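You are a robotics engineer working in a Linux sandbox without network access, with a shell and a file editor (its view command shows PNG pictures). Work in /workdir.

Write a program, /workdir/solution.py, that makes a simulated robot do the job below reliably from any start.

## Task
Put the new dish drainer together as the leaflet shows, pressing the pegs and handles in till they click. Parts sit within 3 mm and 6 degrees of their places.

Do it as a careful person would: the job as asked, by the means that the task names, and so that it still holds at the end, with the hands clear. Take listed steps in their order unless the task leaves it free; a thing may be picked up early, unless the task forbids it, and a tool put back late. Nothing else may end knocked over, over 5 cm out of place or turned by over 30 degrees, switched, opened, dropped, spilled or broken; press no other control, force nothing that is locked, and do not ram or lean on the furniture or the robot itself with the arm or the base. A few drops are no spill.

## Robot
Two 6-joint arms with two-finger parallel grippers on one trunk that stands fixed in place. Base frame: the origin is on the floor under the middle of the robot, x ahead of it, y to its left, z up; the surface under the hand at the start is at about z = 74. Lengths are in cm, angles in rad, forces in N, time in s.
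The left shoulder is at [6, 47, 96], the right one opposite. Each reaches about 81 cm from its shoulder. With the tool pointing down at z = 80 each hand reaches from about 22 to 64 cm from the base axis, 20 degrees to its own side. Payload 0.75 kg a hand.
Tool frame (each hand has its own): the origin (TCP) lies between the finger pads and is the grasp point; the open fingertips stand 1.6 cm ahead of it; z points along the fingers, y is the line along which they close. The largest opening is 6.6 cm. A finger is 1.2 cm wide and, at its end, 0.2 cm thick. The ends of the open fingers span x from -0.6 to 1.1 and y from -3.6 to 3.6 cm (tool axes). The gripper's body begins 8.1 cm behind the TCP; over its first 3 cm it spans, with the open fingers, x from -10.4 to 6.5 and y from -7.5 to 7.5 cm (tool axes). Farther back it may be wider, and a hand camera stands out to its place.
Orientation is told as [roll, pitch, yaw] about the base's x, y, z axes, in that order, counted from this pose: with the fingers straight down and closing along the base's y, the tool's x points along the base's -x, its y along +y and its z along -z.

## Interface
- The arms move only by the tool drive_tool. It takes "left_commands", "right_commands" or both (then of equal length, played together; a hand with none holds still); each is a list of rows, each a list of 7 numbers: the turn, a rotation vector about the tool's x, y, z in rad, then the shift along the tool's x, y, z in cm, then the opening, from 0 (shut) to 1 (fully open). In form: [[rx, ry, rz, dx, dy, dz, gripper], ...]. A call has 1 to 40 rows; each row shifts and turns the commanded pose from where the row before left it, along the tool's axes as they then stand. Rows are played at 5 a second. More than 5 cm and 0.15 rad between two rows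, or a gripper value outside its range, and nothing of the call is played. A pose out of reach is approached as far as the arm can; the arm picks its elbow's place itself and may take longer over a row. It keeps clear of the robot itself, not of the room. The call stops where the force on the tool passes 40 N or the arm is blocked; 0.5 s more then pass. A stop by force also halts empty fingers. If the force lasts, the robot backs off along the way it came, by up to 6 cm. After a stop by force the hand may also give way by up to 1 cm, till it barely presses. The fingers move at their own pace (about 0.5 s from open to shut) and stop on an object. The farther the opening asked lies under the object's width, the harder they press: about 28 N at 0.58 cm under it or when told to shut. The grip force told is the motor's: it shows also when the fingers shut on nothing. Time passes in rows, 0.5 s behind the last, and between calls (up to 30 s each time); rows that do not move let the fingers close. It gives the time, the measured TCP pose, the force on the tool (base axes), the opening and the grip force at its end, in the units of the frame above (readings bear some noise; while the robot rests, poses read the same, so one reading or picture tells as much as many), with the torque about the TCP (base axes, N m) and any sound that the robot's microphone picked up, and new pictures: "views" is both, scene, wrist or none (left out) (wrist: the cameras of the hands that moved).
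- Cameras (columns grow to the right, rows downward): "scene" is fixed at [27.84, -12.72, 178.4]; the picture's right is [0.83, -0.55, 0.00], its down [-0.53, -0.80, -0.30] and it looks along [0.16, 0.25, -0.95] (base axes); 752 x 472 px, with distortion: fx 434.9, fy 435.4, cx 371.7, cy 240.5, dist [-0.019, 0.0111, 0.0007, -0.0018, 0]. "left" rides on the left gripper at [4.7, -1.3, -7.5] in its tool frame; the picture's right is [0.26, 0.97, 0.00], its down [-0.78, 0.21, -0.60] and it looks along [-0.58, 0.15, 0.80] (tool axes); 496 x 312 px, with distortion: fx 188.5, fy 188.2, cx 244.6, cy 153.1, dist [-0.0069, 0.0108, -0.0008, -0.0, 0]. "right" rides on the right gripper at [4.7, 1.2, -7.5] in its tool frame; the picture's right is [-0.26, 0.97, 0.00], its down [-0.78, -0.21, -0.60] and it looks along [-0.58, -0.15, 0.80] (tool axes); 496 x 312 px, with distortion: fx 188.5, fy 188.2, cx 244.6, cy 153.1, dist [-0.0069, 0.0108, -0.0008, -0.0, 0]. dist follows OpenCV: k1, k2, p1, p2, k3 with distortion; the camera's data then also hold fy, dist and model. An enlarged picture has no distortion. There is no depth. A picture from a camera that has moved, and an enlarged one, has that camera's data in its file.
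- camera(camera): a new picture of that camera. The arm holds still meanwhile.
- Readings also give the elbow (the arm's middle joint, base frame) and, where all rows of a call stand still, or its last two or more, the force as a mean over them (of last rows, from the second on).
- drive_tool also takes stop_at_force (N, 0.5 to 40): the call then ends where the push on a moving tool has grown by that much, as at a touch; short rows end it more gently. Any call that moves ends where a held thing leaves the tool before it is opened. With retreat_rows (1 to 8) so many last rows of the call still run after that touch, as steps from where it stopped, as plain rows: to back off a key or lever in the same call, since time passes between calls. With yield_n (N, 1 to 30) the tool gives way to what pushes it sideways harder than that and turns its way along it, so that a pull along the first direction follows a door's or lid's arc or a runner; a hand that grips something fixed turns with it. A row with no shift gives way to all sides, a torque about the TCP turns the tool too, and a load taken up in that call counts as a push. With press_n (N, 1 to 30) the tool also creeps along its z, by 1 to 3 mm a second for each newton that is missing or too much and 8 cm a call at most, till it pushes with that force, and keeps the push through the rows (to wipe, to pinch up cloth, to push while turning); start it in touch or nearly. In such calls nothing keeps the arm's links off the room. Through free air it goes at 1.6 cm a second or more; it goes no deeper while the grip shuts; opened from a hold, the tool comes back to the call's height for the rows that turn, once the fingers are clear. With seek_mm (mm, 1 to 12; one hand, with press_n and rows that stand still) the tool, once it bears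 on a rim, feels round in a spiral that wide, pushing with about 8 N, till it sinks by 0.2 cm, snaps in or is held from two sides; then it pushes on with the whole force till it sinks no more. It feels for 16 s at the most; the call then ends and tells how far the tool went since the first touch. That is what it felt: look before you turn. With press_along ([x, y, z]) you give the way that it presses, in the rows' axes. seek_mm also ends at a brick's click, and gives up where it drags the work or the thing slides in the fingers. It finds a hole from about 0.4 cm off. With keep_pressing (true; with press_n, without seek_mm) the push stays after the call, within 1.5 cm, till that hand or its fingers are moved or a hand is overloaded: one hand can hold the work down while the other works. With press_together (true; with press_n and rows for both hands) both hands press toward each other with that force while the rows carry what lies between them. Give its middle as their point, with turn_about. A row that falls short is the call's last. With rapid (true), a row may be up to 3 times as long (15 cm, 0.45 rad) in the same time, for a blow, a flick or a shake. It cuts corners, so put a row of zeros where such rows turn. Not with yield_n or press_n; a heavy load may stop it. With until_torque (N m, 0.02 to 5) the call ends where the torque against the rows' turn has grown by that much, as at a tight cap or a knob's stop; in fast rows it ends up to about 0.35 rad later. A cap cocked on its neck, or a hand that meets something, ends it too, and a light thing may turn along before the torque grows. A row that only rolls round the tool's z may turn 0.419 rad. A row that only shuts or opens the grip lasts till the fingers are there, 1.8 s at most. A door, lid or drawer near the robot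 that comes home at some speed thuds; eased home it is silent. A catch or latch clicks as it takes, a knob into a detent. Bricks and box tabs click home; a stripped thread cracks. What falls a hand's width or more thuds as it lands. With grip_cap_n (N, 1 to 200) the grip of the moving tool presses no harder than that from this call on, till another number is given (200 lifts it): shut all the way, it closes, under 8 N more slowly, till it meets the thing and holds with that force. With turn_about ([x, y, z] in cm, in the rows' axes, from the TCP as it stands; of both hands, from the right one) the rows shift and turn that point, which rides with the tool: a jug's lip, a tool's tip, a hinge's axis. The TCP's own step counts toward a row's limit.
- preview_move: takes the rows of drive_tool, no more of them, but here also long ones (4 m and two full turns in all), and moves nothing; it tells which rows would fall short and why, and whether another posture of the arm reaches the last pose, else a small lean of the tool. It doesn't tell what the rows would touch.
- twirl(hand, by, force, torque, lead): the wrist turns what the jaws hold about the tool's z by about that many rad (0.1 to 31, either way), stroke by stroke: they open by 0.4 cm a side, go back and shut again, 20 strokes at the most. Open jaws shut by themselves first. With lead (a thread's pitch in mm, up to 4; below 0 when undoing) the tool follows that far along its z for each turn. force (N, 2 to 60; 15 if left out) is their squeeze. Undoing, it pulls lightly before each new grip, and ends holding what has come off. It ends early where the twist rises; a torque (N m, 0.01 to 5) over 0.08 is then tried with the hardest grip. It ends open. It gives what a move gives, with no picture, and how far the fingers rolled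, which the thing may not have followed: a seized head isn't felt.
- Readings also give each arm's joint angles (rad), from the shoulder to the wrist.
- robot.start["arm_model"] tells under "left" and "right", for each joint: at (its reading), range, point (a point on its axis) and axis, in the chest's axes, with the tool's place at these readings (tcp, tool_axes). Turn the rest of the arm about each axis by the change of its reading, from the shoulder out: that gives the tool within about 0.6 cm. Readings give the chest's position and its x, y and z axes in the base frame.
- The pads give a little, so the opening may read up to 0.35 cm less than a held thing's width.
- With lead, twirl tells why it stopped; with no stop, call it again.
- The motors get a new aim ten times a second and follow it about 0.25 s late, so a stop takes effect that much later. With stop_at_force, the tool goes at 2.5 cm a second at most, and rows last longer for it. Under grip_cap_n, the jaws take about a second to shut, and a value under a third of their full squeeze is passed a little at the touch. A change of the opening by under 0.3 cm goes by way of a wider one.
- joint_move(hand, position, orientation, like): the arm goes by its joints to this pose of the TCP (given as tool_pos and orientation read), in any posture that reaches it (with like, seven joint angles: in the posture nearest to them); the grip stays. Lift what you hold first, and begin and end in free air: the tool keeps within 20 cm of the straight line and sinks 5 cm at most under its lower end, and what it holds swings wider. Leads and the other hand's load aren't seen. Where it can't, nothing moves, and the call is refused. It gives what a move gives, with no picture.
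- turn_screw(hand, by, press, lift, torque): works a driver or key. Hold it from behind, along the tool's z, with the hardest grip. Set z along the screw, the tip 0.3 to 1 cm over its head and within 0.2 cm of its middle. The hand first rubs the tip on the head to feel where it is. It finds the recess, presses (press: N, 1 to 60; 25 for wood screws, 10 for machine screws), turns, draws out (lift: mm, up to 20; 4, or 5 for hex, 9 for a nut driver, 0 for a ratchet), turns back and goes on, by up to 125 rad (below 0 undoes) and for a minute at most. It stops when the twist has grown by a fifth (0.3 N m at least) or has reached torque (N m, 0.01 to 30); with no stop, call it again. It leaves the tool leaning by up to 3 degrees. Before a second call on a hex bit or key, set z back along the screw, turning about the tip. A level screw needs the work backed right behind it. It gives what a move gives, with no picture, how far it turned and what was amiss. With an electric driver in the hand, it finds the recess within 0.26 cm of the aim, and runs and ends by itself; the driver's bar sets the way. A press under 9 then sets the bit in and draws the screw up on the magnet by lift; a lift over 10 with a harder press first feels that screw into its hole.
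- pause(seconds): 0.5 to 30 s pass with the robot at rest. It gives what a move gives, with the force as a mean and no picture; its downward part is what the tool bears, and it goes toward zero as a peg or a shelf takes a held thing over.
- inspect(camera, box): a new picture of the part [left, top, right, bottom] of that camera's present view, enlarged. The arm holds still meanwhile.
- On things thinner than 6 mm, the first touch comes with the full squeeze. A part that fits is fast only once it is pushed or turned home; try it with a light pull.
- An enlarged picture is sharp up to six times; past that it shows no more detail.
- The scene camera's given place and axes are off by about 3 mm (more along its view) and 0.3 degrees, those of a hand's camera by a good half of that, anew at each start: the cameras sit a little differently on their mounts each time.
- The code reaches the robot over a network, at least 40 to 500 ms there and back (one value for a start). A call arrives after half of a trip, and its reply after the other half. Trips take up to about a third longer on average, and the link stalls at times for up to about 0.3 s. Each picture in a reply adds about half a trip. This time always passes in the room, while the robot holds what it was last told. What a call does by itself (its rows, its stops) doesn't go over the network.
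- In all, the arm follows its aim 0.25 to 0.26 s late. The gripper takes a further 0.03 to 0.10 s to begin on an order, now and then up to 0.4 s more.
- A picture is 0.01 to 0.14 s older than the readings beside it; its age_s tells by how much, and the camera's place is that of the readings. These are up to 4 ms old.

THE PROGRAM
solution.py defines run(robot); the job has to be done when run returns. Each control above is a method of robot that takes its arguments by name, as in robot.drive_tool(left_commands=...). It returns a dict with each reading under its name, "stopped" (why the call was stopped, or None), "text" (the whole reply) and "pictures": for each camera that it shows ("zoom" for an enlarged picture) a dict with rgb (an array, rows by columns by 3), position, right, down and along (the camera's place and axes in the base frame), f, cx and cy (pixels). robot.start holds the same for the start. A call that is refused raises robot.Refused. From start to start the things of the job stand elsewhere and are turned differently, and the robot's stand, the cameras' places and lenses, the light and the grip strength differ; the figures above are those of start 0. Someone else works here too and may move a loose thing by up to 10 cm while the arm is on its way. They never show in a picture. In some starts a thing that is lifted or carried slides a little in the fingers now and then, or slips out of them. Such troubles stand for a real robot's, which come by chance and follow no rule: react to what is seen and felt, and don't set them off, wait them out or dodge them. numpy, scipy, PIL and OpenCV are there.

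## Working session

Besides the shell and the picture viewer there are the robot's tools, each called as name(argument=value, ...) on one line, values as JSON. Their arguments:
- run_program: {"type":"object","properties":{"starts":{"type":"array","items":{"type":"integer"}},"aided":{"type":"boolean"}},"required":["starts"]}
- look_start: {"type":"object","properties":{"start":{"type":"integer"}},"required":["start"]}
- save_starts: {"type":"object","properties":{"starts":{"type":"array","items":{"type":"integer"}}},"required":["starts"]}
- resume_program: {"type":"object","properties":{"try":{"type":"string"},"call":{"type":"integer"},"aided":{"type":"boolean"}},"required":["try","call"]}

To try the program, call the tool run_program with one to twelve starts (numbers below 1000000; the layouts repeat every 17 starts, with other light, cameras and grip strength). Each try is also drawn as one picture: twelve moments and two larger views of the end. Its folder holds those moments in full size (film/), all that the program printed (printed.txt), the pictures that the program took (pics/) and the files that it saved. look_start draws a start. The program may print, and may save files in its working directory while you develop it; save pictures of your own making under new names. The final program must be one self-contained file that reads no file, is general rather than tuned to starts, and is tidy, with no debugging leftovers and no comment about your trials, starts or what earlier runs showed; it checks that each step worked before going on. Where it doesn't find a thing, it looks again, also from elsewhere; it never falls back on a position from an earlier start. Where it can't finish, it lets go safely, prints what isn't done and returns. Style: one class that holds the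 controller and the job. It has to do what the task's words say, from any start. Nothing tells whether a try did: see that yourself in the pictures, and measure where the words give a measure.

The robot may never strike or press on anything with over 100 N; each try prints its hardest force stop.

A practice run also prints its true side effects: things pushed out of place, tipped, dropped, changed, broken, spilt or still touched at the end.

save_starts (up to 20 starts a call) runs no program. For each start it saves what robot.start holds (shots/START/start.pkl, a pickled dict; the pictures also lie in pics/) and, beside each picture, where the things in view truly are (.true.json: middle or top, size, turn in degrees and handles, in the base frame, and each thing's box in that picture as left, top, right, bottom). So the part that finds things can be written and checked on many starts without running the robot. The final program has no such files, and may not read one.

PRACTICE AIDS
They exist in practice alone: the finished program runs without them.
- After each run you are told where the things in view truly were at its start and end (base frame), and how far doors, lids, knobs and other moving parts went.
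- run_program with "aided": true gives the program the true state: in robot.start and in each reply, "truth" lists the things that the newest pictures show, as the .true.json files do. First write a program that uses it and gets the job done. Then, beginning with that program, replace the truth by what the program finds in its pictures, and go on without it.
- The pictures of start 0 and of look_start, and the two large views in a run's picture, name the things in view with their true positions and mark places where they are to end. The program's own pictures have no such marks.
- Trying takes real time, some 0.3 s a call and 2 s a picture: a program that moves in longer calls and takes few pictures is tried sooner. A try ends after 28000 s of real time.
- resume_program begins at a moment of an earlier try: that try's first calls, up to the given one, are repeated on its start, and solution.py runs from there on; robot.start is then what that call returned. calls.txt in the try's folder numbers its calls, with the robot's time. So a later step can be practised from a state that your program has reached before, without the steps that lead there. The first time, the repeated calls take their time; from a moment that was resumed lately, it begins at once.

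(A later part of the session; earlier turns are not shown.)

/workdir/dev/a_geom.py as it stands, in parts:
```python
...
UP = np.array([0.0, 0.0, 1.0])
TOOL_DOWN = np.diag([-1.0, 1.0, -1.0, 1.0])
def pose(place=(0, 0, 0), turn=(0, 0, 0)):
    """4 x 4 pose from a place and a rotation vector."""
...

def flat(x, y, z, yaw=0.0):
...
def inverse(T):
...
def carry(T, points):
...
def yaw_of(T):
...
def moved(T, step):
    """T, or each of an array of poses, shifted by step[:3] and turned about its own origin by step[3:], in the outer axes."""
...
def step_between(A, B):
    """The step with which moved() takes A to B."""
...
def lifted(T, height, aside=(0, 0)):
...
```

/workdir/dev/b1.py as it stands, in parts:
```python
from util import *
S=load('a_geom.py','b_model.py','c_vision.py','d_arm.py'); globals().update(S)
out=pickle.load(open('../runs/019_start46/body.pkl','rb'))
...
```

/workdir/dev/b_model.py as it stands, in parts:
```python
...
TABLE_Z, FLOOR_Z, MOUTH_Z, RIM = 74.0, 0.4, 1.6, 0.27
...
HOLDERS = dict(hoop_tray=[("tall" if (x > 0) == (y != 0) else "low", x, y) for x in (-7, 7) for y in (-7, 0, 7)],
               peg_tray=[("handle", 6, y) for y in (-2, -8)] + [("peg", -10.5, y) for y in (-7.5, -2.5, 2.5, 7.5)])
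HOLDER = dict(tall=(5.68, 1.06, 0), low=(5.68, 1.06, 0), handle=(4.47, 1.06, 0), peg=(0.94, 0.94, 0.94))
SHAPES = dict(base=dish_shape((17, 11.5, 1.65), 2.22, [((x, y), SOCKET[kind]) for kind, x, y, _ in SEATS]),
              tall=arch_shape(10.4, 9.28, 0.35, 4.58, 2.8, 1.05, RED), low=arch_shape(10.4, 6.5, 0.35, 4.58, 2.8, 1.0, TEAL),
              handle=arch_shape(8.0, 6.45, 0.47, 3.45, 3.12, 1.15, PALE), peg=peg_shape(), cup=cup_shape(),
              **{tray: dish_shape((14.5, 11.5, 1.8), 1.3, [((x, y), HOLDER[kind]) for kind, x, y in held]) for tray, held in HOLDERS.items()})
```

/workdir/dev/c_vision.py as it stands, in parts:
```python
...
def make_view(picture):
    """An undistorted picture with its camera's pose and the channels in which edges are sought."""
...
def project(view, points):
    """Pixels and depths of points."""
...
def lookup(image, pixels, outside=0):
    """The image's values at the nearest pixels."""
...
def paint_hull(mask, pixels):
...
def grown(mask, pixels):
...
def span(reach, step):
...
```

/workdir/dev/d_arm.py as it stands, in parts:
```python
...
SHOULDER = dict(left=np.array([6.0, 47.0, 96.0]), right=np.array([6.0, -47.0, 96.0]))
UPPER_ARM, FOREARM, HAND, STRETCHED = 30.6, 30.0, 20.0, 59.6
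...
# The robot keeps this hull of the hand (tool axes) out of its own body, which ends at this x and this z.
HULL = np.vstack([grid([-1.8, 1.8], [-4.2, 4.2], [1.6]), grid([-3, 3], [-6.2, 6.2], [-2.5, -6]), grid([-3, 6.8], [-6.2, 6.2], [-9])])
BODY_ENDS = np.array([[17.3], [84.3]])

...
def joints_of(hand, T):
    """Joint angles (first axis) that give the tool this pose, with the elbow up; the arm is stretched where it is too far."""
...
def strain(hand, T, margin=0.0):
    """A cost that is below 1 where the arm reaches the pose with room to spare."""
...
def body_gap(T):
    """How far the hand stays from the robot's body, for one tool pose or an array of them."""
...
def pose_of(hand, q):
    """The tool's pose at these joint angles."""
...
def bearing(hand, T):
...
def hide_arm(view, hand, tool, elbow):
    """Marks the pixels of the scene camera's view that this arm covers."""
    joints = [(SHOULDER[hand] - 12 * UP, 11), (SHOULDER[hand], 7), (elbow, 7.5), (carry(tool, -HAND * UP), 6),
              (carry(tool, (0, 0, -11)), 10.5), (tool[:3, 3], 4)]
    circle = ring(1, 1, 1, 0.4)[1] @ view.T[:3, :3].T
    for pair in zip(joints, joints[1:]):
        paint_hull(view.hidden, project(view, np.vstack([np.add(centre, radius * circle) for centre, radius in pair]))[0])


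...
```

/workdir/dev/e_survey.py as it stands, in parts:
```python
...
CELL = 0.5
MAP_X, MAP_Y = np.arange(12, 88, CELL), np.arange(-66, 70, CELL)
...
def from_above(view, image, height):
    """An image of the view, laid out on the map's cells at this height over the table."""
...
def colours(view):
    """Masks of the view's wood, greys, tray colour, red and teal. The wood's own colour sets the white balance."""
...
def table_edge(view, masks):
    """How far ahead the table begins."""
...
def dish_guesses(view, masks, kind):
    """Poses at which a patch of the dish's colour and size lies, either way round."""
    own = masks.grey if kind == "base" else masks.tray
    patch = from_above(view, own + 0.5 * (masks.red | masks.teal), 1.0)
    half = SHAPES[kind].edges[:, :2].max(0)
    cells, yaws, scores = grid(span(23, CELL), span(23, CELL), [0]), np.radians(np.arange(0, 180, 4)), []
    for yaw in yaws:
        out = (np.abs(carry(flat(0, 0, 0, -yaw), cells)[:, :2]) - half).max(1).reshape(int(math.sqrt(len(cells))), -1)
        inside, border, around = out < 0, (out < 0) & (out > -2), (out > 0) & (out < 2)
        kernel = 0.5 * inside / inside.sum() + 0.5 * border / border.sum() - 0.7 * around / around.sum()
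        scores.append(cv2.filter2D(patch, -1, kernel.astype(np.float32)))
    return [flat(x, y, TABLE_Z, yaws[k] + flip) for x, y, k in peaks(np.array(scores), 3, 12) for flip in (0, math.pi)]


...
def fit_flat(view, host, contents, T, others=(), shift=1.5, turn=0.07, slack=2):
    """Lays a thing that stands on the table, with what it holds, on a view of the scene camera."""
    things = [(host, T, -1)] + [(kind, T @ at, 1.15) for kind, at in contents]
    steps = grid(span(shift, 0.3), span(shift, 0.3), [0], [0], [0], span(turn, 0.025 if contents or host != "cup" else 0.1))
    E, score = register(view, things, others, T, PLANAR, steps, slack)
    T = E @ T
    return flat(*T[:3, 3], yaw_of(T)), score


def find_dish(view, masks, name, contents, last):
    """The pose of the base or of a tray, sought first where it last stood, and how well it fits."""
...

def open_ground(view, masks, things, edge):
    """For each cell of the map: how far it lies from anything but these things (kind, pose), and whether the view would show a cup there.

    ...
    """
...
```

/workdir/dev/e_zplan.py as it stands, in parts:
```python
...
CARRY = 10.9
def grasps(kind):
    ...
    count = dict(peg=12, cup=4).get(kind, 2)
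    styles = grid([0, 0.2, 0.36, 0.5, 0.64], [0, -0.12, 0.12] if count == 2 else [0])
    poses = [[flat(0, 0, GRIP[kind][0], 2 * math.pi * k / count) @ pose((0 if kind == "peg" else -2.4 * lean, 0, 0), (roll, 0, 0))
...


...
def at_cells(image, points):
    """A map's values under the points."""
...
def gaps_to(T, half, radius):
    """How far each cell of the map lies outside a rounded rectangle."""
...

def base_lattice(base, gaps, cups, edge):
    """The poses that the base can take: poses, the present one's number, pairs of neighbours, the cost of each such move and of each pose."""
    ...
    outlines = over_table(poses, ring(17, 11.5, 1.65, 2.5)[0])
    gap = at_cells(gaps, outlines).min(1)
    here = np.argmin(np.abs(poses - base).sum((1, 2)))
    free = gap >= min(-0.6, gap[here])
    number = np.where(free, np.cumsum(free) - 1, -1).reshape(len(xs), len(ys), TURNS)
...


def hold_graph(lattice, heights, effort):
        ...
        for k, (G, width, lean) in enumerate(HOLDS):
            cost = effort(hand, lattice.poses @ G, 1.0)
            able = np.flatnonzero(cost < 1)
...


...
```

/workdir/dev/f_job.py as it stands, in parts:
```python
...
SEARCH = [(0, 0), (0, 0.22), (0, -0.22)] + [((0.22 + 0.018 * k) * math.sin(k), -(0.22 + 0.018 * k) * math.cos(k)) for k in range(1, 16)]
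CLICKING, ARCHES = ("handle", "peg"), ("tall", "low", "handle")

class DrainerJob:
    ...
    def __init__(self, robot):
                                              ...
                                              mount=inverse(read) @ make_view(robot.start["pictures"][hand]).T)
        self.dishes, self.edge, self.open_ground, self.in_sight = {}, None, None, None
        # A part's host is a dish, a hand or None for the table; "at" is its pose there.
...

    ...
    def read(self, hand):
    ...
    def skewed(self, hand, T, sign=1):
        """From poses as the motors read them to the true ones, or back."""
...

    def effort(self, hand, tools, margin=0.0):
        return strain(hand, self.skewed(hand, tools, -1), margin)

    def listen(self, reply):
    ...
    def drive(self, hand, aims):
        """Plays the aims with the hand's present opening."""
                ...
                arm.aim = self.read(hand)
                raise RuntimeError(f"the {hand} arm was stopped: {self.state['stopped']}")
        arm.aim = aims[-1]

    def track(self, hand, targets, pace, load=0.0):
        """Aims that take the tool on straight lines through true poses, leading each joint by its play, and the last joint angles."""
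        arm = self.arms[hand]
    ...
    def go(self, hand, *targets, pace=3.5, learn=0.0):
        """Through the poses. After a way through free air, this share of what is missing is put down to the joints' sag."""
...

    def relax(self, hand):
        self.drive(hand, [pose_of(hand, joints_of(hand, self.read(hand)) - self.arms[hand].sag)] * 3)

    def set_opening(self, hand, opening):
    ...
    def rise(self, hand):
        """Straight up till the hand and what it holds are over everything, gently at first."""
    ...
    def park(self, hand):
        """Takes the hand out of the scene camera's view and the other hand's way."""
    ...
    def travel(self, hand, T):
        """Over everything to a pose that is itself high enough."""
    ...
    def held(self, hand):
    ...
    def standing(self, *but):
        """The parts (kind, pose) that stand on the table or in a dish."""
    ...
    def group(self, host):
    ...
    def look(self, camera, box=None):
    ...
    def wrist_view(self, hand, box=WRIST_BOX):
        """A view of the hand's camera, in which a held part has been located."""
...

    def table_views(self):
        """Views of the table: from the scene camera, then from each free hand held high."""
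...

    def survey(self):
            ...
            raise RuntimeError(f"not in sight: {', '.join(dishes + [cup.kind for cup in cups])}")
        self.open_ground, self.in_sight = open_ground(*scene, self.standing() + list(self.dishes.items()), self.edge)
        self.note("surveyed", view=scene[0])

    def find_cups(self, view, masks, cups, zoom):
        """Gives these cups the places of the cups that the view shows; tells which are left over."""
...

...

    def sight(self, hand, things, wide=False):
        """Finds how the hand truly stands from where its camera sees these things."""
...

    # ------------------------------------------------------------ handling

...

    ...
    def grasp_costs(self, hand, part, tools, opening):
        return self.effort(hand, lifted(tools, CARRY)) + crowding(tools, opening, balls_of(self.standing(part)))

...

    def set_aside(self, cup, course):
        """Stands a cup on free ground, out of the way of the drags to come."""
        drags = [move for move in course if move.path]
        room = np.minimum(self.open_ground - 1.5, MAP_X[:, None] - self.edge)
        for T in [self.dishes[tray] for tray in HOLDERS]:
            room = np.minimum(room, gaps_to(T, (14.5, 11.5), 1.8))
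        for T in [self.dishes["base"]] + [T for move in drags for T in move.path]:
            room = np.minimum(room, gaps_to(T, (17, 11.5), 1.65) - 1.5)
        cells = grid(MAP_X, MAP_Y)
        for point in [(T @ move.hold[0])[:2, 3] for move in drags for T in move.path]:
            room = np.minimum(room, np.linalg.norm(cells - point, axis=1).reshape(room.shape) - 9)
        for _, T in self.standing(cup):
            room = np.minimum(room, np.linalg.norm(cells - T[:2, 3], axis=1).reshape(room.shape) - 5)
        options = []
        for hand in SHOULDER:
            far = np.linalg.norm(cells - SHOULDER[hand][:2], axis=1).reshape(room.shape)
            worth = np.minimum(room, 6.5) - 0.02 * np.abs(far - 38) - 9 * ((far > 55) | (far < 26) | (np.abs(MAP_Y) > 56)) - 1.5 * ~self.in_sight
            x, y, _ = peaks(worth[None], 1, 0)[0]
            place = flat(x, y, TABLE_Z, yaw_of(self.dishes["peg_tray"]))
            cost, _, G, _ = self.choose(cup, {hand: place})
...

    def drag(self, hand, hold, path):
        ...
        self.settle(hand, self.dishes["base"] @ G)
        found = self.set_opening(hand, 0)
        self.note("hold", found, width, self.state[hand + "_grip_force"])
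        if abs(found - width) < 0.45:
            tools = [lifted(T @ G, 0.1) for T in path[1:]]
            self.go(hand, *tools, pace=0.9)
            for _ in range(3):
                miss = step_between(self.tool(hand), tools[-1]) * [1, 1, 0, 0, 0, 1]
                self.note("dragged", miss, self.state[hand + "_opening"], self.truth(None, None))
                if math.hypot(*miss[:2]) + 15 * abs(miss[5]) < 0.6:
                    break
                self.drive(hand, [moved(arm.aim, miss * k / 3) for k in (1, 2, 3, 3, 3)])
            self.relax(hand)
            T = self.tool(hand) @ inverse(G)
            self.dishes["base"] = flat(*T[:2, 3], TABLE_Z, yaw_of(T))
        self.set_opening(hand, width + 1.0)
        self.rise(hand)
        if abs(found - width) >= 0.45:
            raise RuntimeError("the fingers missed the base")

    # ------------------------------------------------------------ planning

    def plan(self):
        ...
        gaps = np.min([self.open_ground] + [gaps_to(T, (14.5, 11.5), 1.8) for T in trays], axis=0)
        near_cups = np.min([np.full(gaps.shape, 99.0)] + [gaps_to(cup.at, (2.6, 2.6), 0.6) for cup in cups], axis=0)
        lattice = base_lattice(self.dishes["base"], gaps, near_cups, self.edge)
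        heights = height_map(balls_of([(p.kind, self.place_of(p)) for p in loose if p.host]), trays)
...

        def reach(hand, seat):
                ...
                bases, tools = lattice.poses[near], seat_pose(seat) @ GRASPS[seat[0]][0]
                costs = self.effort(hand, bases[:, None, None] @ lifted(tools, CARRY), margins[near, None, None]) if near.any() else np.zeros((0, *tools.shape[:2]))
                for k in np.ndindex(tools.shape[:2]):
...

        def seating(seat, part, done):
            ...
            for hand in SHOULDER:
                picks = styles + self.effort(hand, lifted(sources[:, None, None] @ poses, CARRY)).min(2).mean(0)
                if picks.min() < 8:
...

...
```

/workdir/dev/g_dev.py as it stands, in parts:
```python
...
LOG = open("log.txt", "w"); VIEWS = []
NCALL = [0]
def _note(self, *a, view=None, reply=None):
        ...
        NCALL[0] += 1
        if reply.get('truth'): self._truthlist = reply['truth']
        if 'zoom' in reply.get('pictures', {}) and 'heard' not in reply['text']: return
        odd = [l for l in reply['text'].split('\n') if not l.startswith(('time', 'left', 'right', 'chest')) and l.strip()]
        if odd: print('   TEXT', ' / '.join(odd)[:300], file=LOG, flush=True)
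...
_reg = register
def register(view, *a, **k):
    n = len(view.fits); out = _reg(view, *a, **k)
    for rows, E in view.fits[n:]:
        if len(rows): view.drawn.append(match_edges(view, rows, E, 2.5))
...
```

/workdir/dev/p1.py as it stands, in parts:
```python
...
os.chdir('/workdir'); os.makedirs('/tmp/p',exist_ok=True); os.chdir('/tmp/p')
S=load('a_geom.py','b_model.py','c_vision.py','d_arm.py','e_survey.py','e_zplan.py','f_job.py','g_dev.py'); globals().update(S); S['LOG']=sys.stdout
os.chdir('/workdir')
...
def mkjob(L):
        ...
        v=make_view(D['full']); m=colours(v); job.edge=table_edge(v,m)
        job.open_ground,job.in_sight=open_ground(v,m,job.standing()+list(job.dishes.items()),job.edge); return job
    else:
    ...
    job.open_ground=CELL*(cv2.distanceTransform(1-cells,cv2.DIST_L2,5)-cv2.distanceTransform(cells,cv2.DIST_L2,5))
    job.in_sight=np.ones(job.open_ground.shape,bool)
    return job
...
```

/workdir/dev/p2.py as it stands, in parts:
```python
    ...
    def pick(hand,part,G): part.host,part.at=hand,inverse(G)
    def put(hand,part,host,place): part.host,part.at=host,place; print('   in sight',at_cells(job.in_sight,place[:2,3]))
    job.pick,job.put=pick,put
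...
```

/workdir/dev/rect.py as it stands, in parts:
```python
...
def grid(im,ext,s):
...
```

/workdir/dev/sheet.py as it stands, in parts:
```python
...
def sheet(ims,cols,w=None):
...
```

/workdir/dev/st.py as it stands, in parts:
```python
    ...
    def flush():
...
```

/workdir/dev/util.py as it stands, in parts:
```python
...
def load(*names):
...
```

View /workdir/a.png

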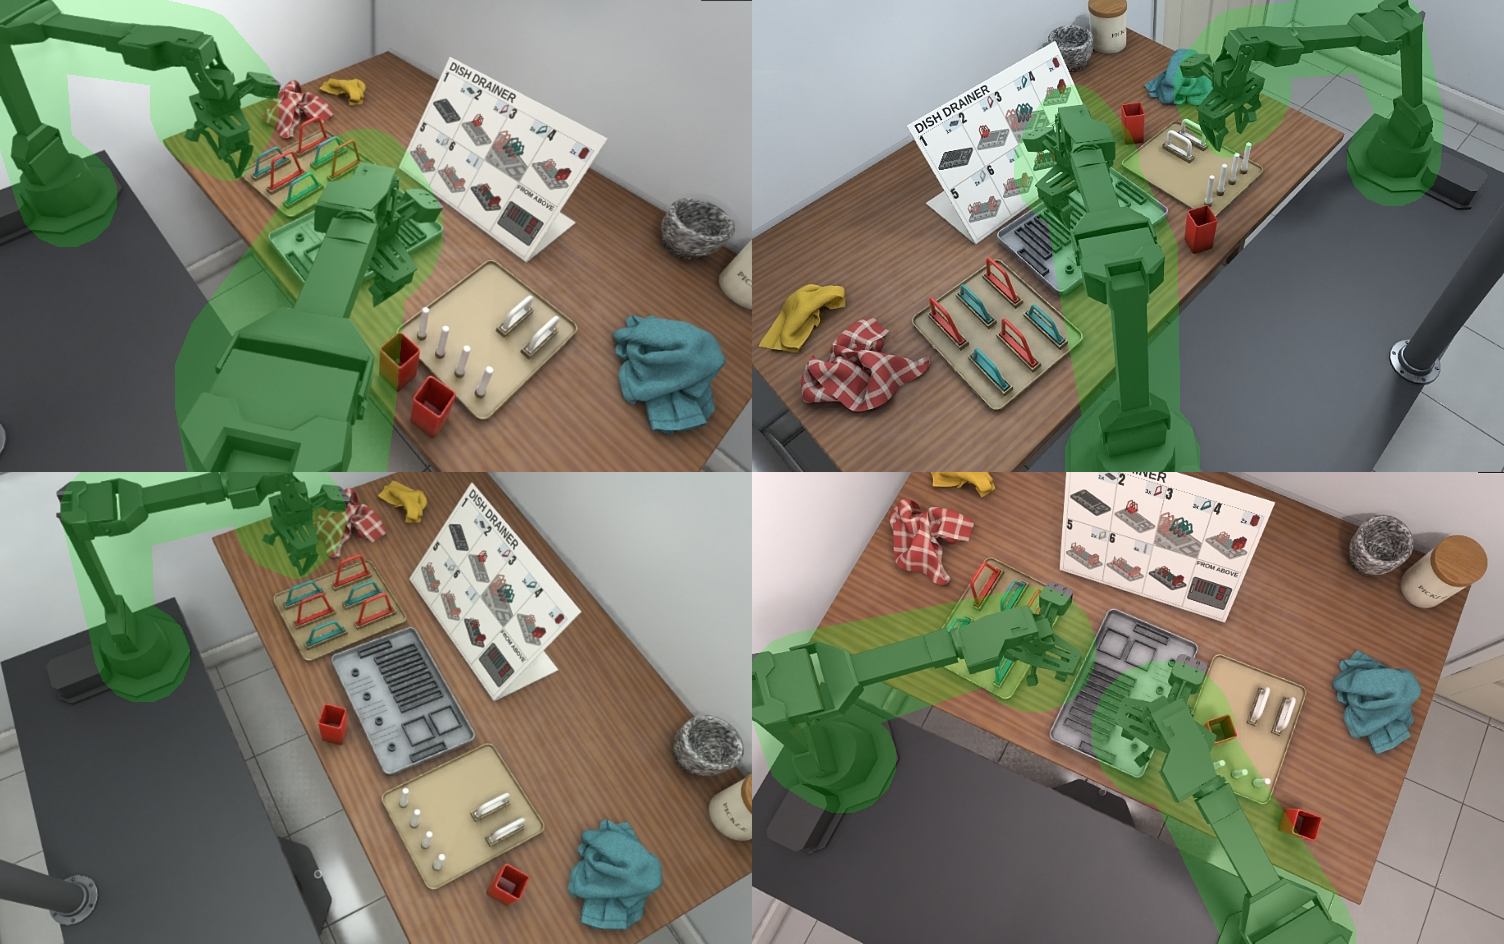

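```bash
cd /workdir/dev; cat > ed.py <<'E'
def sub(f,a,b,n=1):
    s=open(f).read(); assert s.count(a)>=1,(f,a); assert n!=1 or s.count(a)==1,(f,a,s.count(a)); open(f,'w').write(s.replace(a,b))
def between(f,a,b,new):
    s=open(f).read(); i=s.index(a); j=s.index(b,i) if b else len(s); open(f,'w').write(s[:i]+new+s[j:])
E
python - <<'E'
from ed import *
sub('d_arm.py','[-6.2, 6.2], [-9])])','[-6.2, 6.2], [-8.3])])')
sub('d_arm.py','[[17.3], [84.3]]','[[18.3], [84.4]]')
sub('d_arm.py','''    joints = [(SHOULDER[hand] - 12 * UP, 11), (SHOULDER[hand], 7), (elbow, 7.5), (carry(tool, -HAND * UP), 6),
              (carry(tool, (0, 0, -11)), 10.5), (tool[:3, 3], 4)]''','''    joints = [(SHOULDER[hand] - 12 * UP, 11), (SHOULDER[hand], 5.5), (elbow, 6.8), (carry(tool, -HAND * UP), 5),
              (carry(tool, (-2.5, 0, -11)), 9.5), (tool[:3, 3], 3.5)]''')
# --- survey
sub('e_survey.py','''    patch = from_above(view, own + 0.5 * (masks.red | masks.teal), 1.0)''','''    patch = from_above(view, np.where(view.hidden, 0.4, own + 0.5 * (masks.red | masks.teal)), 1.0) * (MAP_X[:, None] > BODY_ENDS[0])''')
sub('e_survey.py','''    T = E @ T
    return flat(*T[:3, 3], yaw_of(T)), score''','''    T = E @ T
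    shown = 1 - lookup(view.hidden, project(view, carry(T, SHAPES[host].edges[:, :3]))[0], 1).mean()
    return flat(*T[:3, 3], yaw_of(T)), score * min(1, shown / 0.4)''')
between('e_survey.py','def open_ground(',None,'''def distances(cells):
    """How far each cell of the map lies from these cells; inside them it is negative."""
    cells = cv2.morphologyEx(cells.astype(np.uint8), cv2.MORPH_OPEN, np.ones((4, 4), np.uint8))
    return CELL * (cv2.distanceTransform(1 - cells, cv2.DIST_L2, 5) - cv2.distanceTransform(cells, cv2.DIST_L2, 5))


def ground(view, masks, things, edge):
    """Two maps: how far each cell lies from anything but these things (kind, pose), and how far bare table is seen round it.

    Greys near the table's edge are the floor's or the robot's. What is not seen counts as free only in the table's front part.
    """
    known = np.zeros_like(view.hidden)
    for kind, T in things:
        paint_hull(known, project(view, carry(T, np.vstack([SHAPES[kind].edges[:, :3], SHAPES[kind].rods[:, :3]])))[0])
    strange = from_above(view, ~masks.wood & (grown(known, 4) == 0) & (masks.light > 0.3), 0) > 0.5
    unseen = [from_above(view, view.hidden == 0, height) < 0.5 for height in (0, 9.5)]
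    floor = (grown((from_above(view, masks.grey, 0) > 0.5).astype(np.uint8), 2) > 0) & (MAP_X[:, None] < edge + 25)
    ahead = MAP_X[:, None] - edge
    return distances(np.where(unseen[0], ahead > 42, strange & ~floor & (ahead > 2))), distances(strange | unseen[0] | unseen[1] | (ahead < 0))
''')
# --- planner
sub('e_zplan.py','''    styles = grid([0, 0.2, 0.36, 0.5, 0.64], [0, -0.12, 0.12] if count == 2 else [0])''','''    styles = grid([0.2] * (kind == "handle") or [0, 0.2], [0]) if False else grid([0, 0.2, 0.36, 0.5, 0.64][kind == "handle":], [0, -0.12, 0.12] if kind in ("tall", "low") else [0])''')
sub('e_zplan.py','''grid([0.2] * (kind == "handle") or [0, 0.2], [0]) if False else ''','')
between('e_zplan.py','def base_lattice(','    xs, ys','''def base_lattice(base, gaps, bounds, cups, edge):
    """The poses that the base can take: poses, the present one's number, pairs of neighbours, the cost of each such move and of each pose.

    gaps, bounds and cups: maps of the distances to what it should not touch, to what it must stay out of, and to the cups.
    """
''')
sub('e_zplan.py','''    gap = at_cells(gaps, outlines).min(1)
''','''    gap, bound = at_cells(gaps, outlines).min(1), at_cells(bounds, outlines).min(1)
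''')
sub('e_zplan.py','free = gap >= min(-0.6, gap[here])','free = bound >= min(0, bound[here])')
sub('e_zplan.py','''            cost = effort(hand, lattice.poses @ G, 1.0)''','''            cost = effort(hand, lattice.poses @ G, 0, 1.0)''')
# --- job
f='f_job.py'
sub(f,'''    def effort(self, hand, tools, margin=0.0):
        return strain(hand, self.skewed(hand, tools, -1), margin)
''','''    def effort(self, hand, tools, lift, margin=0.0):
        """What it costs the arm to come down to these poses from so high above them."""
        reads = self.skewed(hand, tools, -1)
        costs, near = strain(hand, lifted(reads, lift), margin), reads[..., 0, 3] < 31
        costs[near] += 50 * (body_gap(reads[near]) < 0)
        return costs
''')
sub(f,'self.effort(hand, lifted(tools, CARRY)) + crowding','self.effort(hand, tools, CARRY) + crowding')
sub(f,'self.effort(hand, bases[:, None, None] @ lifted(tools, CARRY), margins[near, None, None])','self.effort(hand, bases[:, None, None] @ tools, CARRY, margins[near, None, None])')
sub(f,'self.effort(hand, lifted(sources[:, None, None] @ poses, CARRY))','self.effort(hand, sources[:, None, None] @ poses, CARRY)')
sub(f,'''        near_cups =''','''        bounds = np.min([self.open_ground + 0.6] + [gaps_to(T, (14.5, 11.5), 1.8) + NUDGE for T in self.tray_homes], axis=0)
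        near_cups =''')
sub(f,'base_lattice(self.dishes["base"], gaps, near_cups','base_lattice(self.dishes["base"], gaps, bounds, near_cups')
sub(f,'CLICKING, ARCHES =','# Where there is no other room to turn the base, it may push a tray this far from where that first stood.\nNUDGE = 2.4\nCLICKING, ARCHES =')
sub(f,'self.dishes, self.edge, self.open_ground, self.in_sight = {}, None, None, None','self.dishes, self.tray_homes, self.edge, self.open_ground, self.bare_table = {}, None, None, None, None')
sub(f,'''        self.open_ground, self.in_sight = open_ground(*scene,''','''        self.tray_homes = self.tray_homes or [self.dishes[tray] for tray in HOLDERS]
        self.open_ground, self.bare_table = ground(*scene,''')
sub(f,'''                raise RuntimeError(f"the {hand} arm was stopped: {self.state['stopped']}")
''','''                raise RuntimeError(f"the {hand} arm was stopped: {self.state['stopped']}")
            if "out of reach" in self.state["text"]:
                arm.aim = self.resting_aim(hand)
                raise RuntimeError(f"the {hand} arm fell short")
''')
sub(f,'''    def relax(self, hand):
        self.drive(hand, [pose_of(hand, joints_of(hand, self.read(hand)) - self.arms[hand].sag)] * 3)
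''','''    def resting_aim(self, hand):
        return pose_of(hand, joints_of(hand, self.read(hand)) - self.arms[hand].sag)

    def relax(self, hand):
        self.drive(hand, [self.resting_aim(hand)] * 3)
''')
between(f,'    def set_aside(','        options = []','''    def set_aside(self, cup, course):
        """Stands a cup on free ground, on the table or in the pegs' tray, out of the way of the drags to come."""
        drags, tray = [move for move in course if move.path], self.dishes["peg_tray"]
        rims = [gaps_to(self.dishes[name], (14.5, 11.5), 1.8) for name in HOLDERS]
        holders = [gaps_to(tray @ flat(x, y, 0), HOLDER[kind][:2], 0) for kind, x, y in HOLDERS["peg_tray"]]
        room = np.maximum(np.min([self.bare_table - 1.5, *rims], axis=0), np.min([-rims[1] - 0.3, self.bare_table, *holders], axis=0))
        for T in [self.dishes["base"]] + [T for move in drags for T in move.path]:
            room = np.minimum(room, gaps_to(T, (17, 11.5), 1.65) - 1.5 * (rims[1] > 0))
        cells = grid(MAP_X, MAP_Y)
        spots = [((T @ move.hold[0])[:2, 3], 9) for move in drags for T in move.path]
        for point, radius in spots + [(T[:2, 3], 5 if kind == "cup" else 2) for kind, T in self.standing(cup)]:
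            room = np.minimum(room, np.linalg.norm(cells - point, axis=1).reshape(room.shape) - radius)
''')
sub(f,''' - 9 * ((far > 55) | (far < 26) | (np.abs(MAP_Y) > 56)) - 1.5 * ~self.in_sight''',''' - 9 * ((far > 60) | (far < 26) | (np.abs(MAP_Y) > 56))''')
sub(f,'''            place = flat(x, y, TABLE_Z, yaw_of(self.dishes["peg_tray"]))''','''            place = flat(x, y, TABLE_Z + FLOOR_Z * (at_cells(rims[1], np.array([x, y])) < 0), yaw_of(tray))''')
between(f,'        found = self.set_opening(hand, 0)\n        self.note("hold"','    # ------------------------------------------------------------ planning','''        try:
            found = self.set_opening(hand, 0)
            self.note("hold", found, width, self.state[hand + "_grip_force"])
            if abs(found - width) > 0.45:
                raise RuntimeError("the fingers missed the base")
            tools = [lifted(T @ G, 0.1) for T in path[1:]]
            self.go(hand, *tools, pace=0.9)
            for _ in range(2):
                miss = step_between(self.tool(hand), tools[-1]) * [1, 1, 0, 0, 0, 1]
                self.note("dragged", miss, self.state[hand + "_opening"], self.truth(None, None))
                if not 0.6 < math.hypot(*miss[:2]) + 15 * abs(miss[5]) < 4:
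                    break
                self.drive(hand, [moved(arm.aim, miss * k / 3) for k in (1, 2, 3, 3, 3)])
        finally:
            self.relax(hand)
            T = self.tool(hand) @ inverse(G)
            self.dishes["base"] = flat(*T[:2, 3], TABLE_Z, yaw_of(T))
            self.set_opening(hand, width + 1.0)
            self.rise(hand)

''')
between(f,'    def table_views(','    def find_cups(','''    def table_views(self, missing):
        """Views of the table: from the scene camera, then from each free hand held high, set right by the dishes that are not missing."""
        for hand in SHOULDER:
            self.park(hand)
        view = self.look("scene")
        for hand in SHOULDER:
            hide_arm(view, hand, self.read(hand), self.state[hand + "_elbow"])
        yield view
        for hand, y in [(hand, y) for hand in ("right", "left") if not self.held(hand) for y in (22, 46)]:
            self.travel(hand, flat(30, math.copysign(y, SHOULDER[hand][1]), 101) @ TOOL_DOWN)
            view = self.wrist_view(hand, None)
            things = [thing for name in self.dishes if name not in missing for thing in self.group(name)]
            if things:
                self.orient(hand, view, things, True)
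            yield view

    def survey(self):
        """Finds the base, the trays, the loose cups and the free ground."""
        dishes, cups, scene = ["base", *HOLDERS], [part for part in self.parts if not part.host], None
        for view in self.table_views(dishes):
            masks = colours(view)
            scene = scene or (view, masks)
            self.edge = self.edge or table_edge(view, masks)
            for name in list(dishes):
                contents = [(p.kind, p.at) for p in self.parts if p.host == name]
                T, score = find_dish(view, masks, name, contents, [self.dishes[name]] if name in self.dishes else [])
                self.note("survey", name, score, T[:2, 3], math.degrees(yaw_of(T)))
                if score > 0.33:
                    self.dishes[name] = T
                if score > 0.33 or not (contents or name == "base"):
                    dishes.remove(name)
            if cups and not dishes:
                cups = self.find_cups(view, masks, cups, view is scene[0])
            self.note("view", view=view)
            if not cups and not dishes:
                break
        else:
            raise RuntimeError(f"not in sight: {', '.join(dishes + [cup.kind for cup in cups])}")
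        self.tray_homes = self.tray_homes or [self.dishes[tray] for tray in HOLDERS]
        self.open_ground, self.bare_table = ground(*scene, self.standing() + list(self.dishes.items()), self.edge)

''')
between(f,'    def sight(','    # ------------------------------------------------------------ handling','''    def orient(self, hand, view, things, wide):
        """Finds how the hand truly stands from where its view shows these things; tells whether they were seen there."""
        for steps in [None][wide:] + [grid([0], [0], [0], span(0.14, 0.014), span(0.14, 0.014), span(0.12, 0.03))]:
            E, score = register(view, things, (), pose(view.T[:3, 3]), [1.5, 1.5, 1.0, 0.06, 0.06, 0.06], steps)
            if score > 0.55:
                break
        skew = step_between(view.read, inverse(E) @ view.tool).reshape(2, 3) @ flat(0, 0, 0, bearing(hand, view.read))[:3, :3]
        self.note("hand", things[0][0], score, skew.ravel(), view=view)
        if score < (0.45 if wide and not self.troubles else 0.33) or np.linalg.norm(skew[0]) > 3.5 or np.linalg.norm(skew[1]) > 0.2:
            return False
        view.tool, view.T, self.arms[hand].skew = inverse(E) @ view.tool, inverse(E) @ view.T, skew.ravel()
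        return True

    def sight(self, hand, things, wide=False):
        """A view of the hand's camera, by which the hand has been set right against these things."""
        view = self.wrist_view(hand)
        if not self.orient(hand, view, things, wide):
            raise RuntimeError(f"the {things[0][0]} is not where it was")
        return view

''')
# --- dev
sub('g_dev.py',"if not l.startswith(('time', 'left', 'right', 'chest')) and l.strip()]","if not l.startswith(('time', 'left_', 'right_', 'chest', 'left joints', 'right joints', 'stops so far')) and l.strip()]")
sub('g_dev.py','''    n = len(view.fits); out = _reg(view, *a, **k)
''','''    n = len(view.fits); T0 = view.T.copy(); out = _reg(view, *a, **k)
    if DUMP[0] and hasattr(view, 'tool'):
        pickle.dump(dict(png=cv2.imencode('.png', view.rgb.astype(np.uint8))[1], T=T0, f=view.f, centre=view.centre, hidden=cv2.imencode('.png', view.hidden)[1], fingers=view.fingers,
                         tool=view.tool, read=view.read, args=a[:4], wide=len(a) > 4 and a[4] is not None, out=out, call=NCALL[0], truth=TRUTH[0]), DUMP[0]); DUMP[0].flush()
''')
sub('g_dev.py','NCALL = [0]','NCALL = [0]; DUMP = [None]; TRUTH = [None]')
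sub('g_dev.py',"self._truthlist = reply['truth']","TRUTH[0] = reply['truth']")
sub('p1.py',"job.open_ground,job.in_sight=open_ground(v,m,job.standing()+list(job.dishes.items()),job.edge); return job","job.tray_homes=[job.dishes[t] for t in HOLDERS]; job.open_ground,job.bare_table=ground(v,m,job.standing()+list(job.dishes.items()),job.edge); return job")
sub('p1.py',"    job.in_sight=np.ones(job.open_ground.shape,bool)","    job.bare_table=np.minimum(job.open_ground,MAP_X[:,None]-job.edge); job.tray_homes=[job.dishes[t] for t in HOLDERS]")
sub('p2.py',"; print('   in sight',at_cells(job.in_sight,place[:2,3]))","")
E
python b1.py | tail -1; time python p2.py 2>&1 | sed 's/0\/0 //; s/  */ /g; s/tall\|low//g' | cut -c1-250
```

```text
gap at the true limit [-3.435 -2.354 -1.532 -0.9    0.107]
L 0 PLAN 16.72 6336 (left [ 9.75 10.66] 0 [44.6 13.55] 18.00) 0 1 2 3 4 5 cup7 cup6 handle8 (left [-10.55 -8.88] 0 [40.85 12.3 ] -64.50) handle9 peg13 peg12 (left [-10.55 -8.88] 0 [45.85 8.55] -4.50) peg11 peg10 
ASIDE right 0.12 [34.6 0.5] [ 44. -47.] 
ASIDE left 0.08 [33. 15.2] [34.5 56. ] 
L 1 PLAN 16.13 5960 (left [ 3.35 -8.88] 0 [41.85 1.05] -99.50) 2 1 0 5 4 3 cup7 cup6 handle9 (left [-10.55 -8.88] 0 [48.1 -0.2] -39.50) handle8 peg10 peg11 peg12 peg13 
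L 2 PLAN 15.36 7150 (left [ 3.85 -8.88] 0 [37.5 14.1] -95.50) 0 1 2 3 4 5 cup6 cup7 handle9 (left [-10.55 -8.88] 0 [45. 7.85] -5.50) handle8 peg13 peg12 peg11 peg10 
ASIDE left 0.09 [34.1 2.3] [34.5 38.5] 
L 3 PLAN 8.95 6996 (right [ 3.35 -8.88] 0 [39.8 2.35] -6.50) 0 1 2 5 4 3 (right [-3.85 -8.88] 0 [41.05 -6.4 ] -51.50) cup7 cup6 handle8 handle9 peg10 peg11 peg12 peg13 
ASIDE right 0.00 [ 30.3 -12.7] [ 43. -34.] 
L 4 PLAN 21.33 4794 (left [-3.35 -8.88] 0 [42.85 14.3 ] -100.50) 0 1 2 5 4 3 cup6 cup7 handle9 (left [-10.55 -8.88] 0 [47.85 9.3 ] -18.00) handle8 peg13 peg12 peg11 peg10 
ASIDE right 2.44 [38.7 13.3] [ 44. -47.] 
L 5 PLAN 15.16 7586 (right [-15.6 0.25] 0 [46.8 2.6] 2.50) 0 1 2 5 4 3 (right [-3.85 -8.88] 0 [43.05 -3.65] -87.50) cup6 cup7 handle9 (right [-3.85 -8.88] 0 [51.8 -2.4] -27.50) handle8 peg10 peg11 peg12 peg13 
L 6 PLAN 10.41 6282 (left [-3.35 -8.88] 0 [39.8 10.8] -56.50) 0 1 2 3 4 5 cup7 cup6 handle9 (left [-10.55 -8.88] 0 [41.05 5.8 ] -11.50) handle8 peg10 peg11 peg12 peg13 
ASIDE right 0.00 [29.6 -3.1] [ 44. -47.] 
L 7 PLAN 15.65 4944 (left [ 3.85 -8.88] 0 [37.95 14.2 ] -96.50) 0 1 2 3 4 5 cup6 cup7 handle9 (left [-10.55 -8.88] 0 [44.2 7.95] -6.50) handle8 peg13 peg12 peg11 peg10 
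ASIDE right 0.39 [35. 6.] [ 44.5 -44. ] 
L 8 PLAN 12.83 5568 (left [ 3.35 -8.88] 0 [37.35 10.2 ] -98.00) 0 1 2 3 4 5 cup7 cup6 handle9 (left [-10.55 -8.88] 0 [43.6 5.2] -8.00) handle8 peg13 peg12 peg11 peg10 
L 9 PLAN 7.51 6266 (left [-10.55 -8.88] 0 [39.55 3.35] -26.00) 0 1 2 5 4 3 cup7 cup6 handle8 handle9 peg10 peg11 peg12 peg13 
ASIDE right 0.00 [29.9 -5.2] [ 43.5 -22. ] 
L 10 PLAN 11.38 6646 (right [10.55 -8.88] 0 [36.75 0.95] -88.00) 0 1 2 5 4 3 cup6 cup7 handle9 (right [-3.85 -8.88] 0 [45.5 -2.8] -13.00) handle8 peg10 peg11 peg12 peg13 
ASIDE right 0.00 [34.9 -5.4] [ 43.5 -53. ] 
L 11 PLAN 8.69 5448 (right [ 3.85 -8.88] 0 [39.1 0.3] 4.00) 0 1 2 5 4 3 cup7 (right [-3.35 -8.88] 0 [41.6 -5.95] -26.00) cup6 handle8 handle9 peg10 peg11 peg12 peg13 
ASIDE right 0.00 [29.3 -7.4] [ 43. -55.5] 
ASIDE right 0.00 [ 50.1 -30.3] [ 43.5 -32. ] 
L 12 PLAN 9.82 4850 (right [-3.35 -8.88] 0 [39.5 4.95] -36.50) 0 1 2 5 4 3 cup7 cup6 handle8 handle9 peg10 peg11 peg12 peg13 
L 13 PLAN 7.59 6172 (right [ 3.35 -8.88] 0 [39.6 1.55] -4.00) 0 1 2 5 4 3 (right [-3.85 -8.88] 0 [40.85 -5.95] -56.50) cup7 cup6 handle8 handle9 peg13 peg12 peg11 peg10 
L 14 PLAN 11.97 5542 (left [ 3.85 -8.88] 0 [37.7 3.95] -90.50) 0 1 2 5 4 3 cup7 cup6 handle9 (left [-10.55 -8.88] 0 [46.45 1.45] -30.50) handle8 peg10 peg11 peg12 peg13 
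ASIDE right 0.00 [ 42.3 -10.6] [ 44. -47.] 
L 15 PLAN 7.85 5778 (left [-10.55 -8.88] 0 [33.3 1.55] -91.50) 0 1 2 5 4 3 cup6 cup7 handle9 (left [-10.55 -8.88] 0 [42.05 0.3 ] -31.50) handle8 peg10 peg11 peg12 peg13 
L 16 PLAN 9.15 4934 (left [ 3.85 -8.88] 0 [35.35 8.5 ] -94.50) 0 1 2 3 4 5 cup7 cup6 handle9 (left [-10.55 -8.88] 0 [40.35 4.75] -12.00) handle8 peg10 peg11 peg12 peg13 
real	2m30.403s
user	2m19.490s
sys	0m12.024s
```

```bash
cd /workdir/dev; cat > p4.py <<'E'
import sys; a=sys.argv[1:]; sys.argv=sys.argv[:1]
from p1 import *
ims=[]
for L in (0,4,6,8,10,11):
    job=mkjob(L); D=pickle.load(open(f'runs/015_start{L+17}/survey.pkl','rb')); v=make_view(D['full'])
    top=np.dstack([from_above(v,v.rgb[...,c],0) for c in (2,1,0)])
    top[(job.bare_table>8)]+=[0,70,0]; top[job.bare_table<0]*=0.5; top[job.open_ground<0]+=[0,0,90]
    ims.append(cv2.resize(top.clip(0,255).astype(np.uint8)[::-1,::-1],None,fx=2,fy=2))
cv2.imwrite('a.png',sheet(ims,3))
E
python p4.py
```

```text
(no output)
```

View /workdir/a.png

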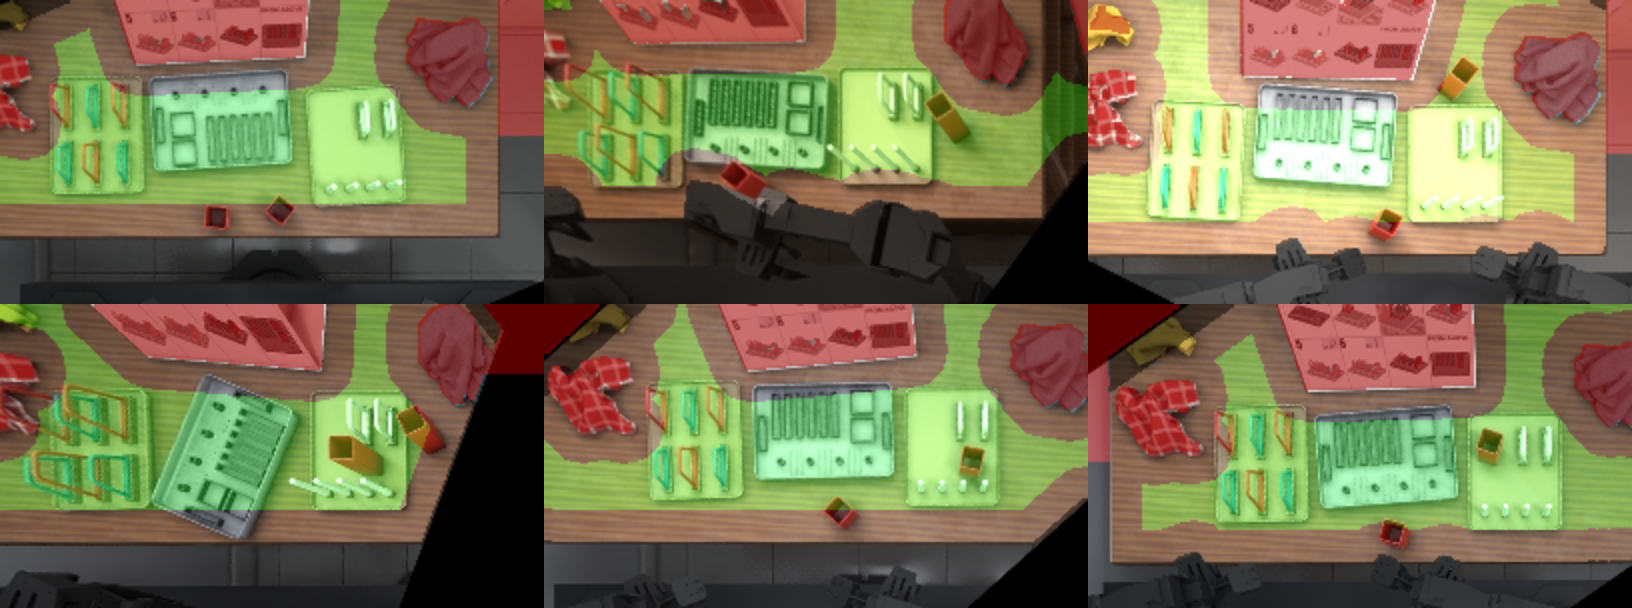

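```bash
cd /workdir; ls; ls dev; wc -l dev/[a-g]_*.py; cat dev/mk.sh
```

```text
a.png
dev
dev_bak1
dev_bak2
dev_bak3
m0.png
m1.png
m2.png
pics
runs
shots
solution.py
start0
D.json
a_geom.py
b1.py
b_model.py
b_model_param.py
build.py
c_vision.py
cal0.py
cal1.py
cal2.py
d_arm.py
e_survey.py
e_zplan.py
ed.py
f_job.py
g_dev.py
h1.py
h2.py
h3.py
h4.py
lg.sh
mk.sh
mot.py
p1.py
p2.py
p3.py
p4.py
rect.py
s1.py
s2.py
s3.py
seg.py
sheet.py
st.py
st2.py
t1.py
t2.py
t3.py
t4.py
top.py
util.py
vc.py
vs.py
x1.py
x2.py
x3.py
x4.py
x5.py
   77 dev/a_geom.py
  139 dev/b_model.py
  158 dev/b_model_param.py
  272 dev/c_vision.py
  123 dev/d_arm.py
  105 dev/e_survey.py
  191 dev/e_zplan.py
  623 dev/f_job.py
   88 dev/g_dev.py
 1776 total
cd /workdir; python dev/build.py a_geom.py b_model.py c_vision.py d_arm.py $(ls dev | grep '^e_.*py$') f_job.py g_dev.py $1 && python -c "import ast;ast.parse(open('solution.py').read())"; date
```

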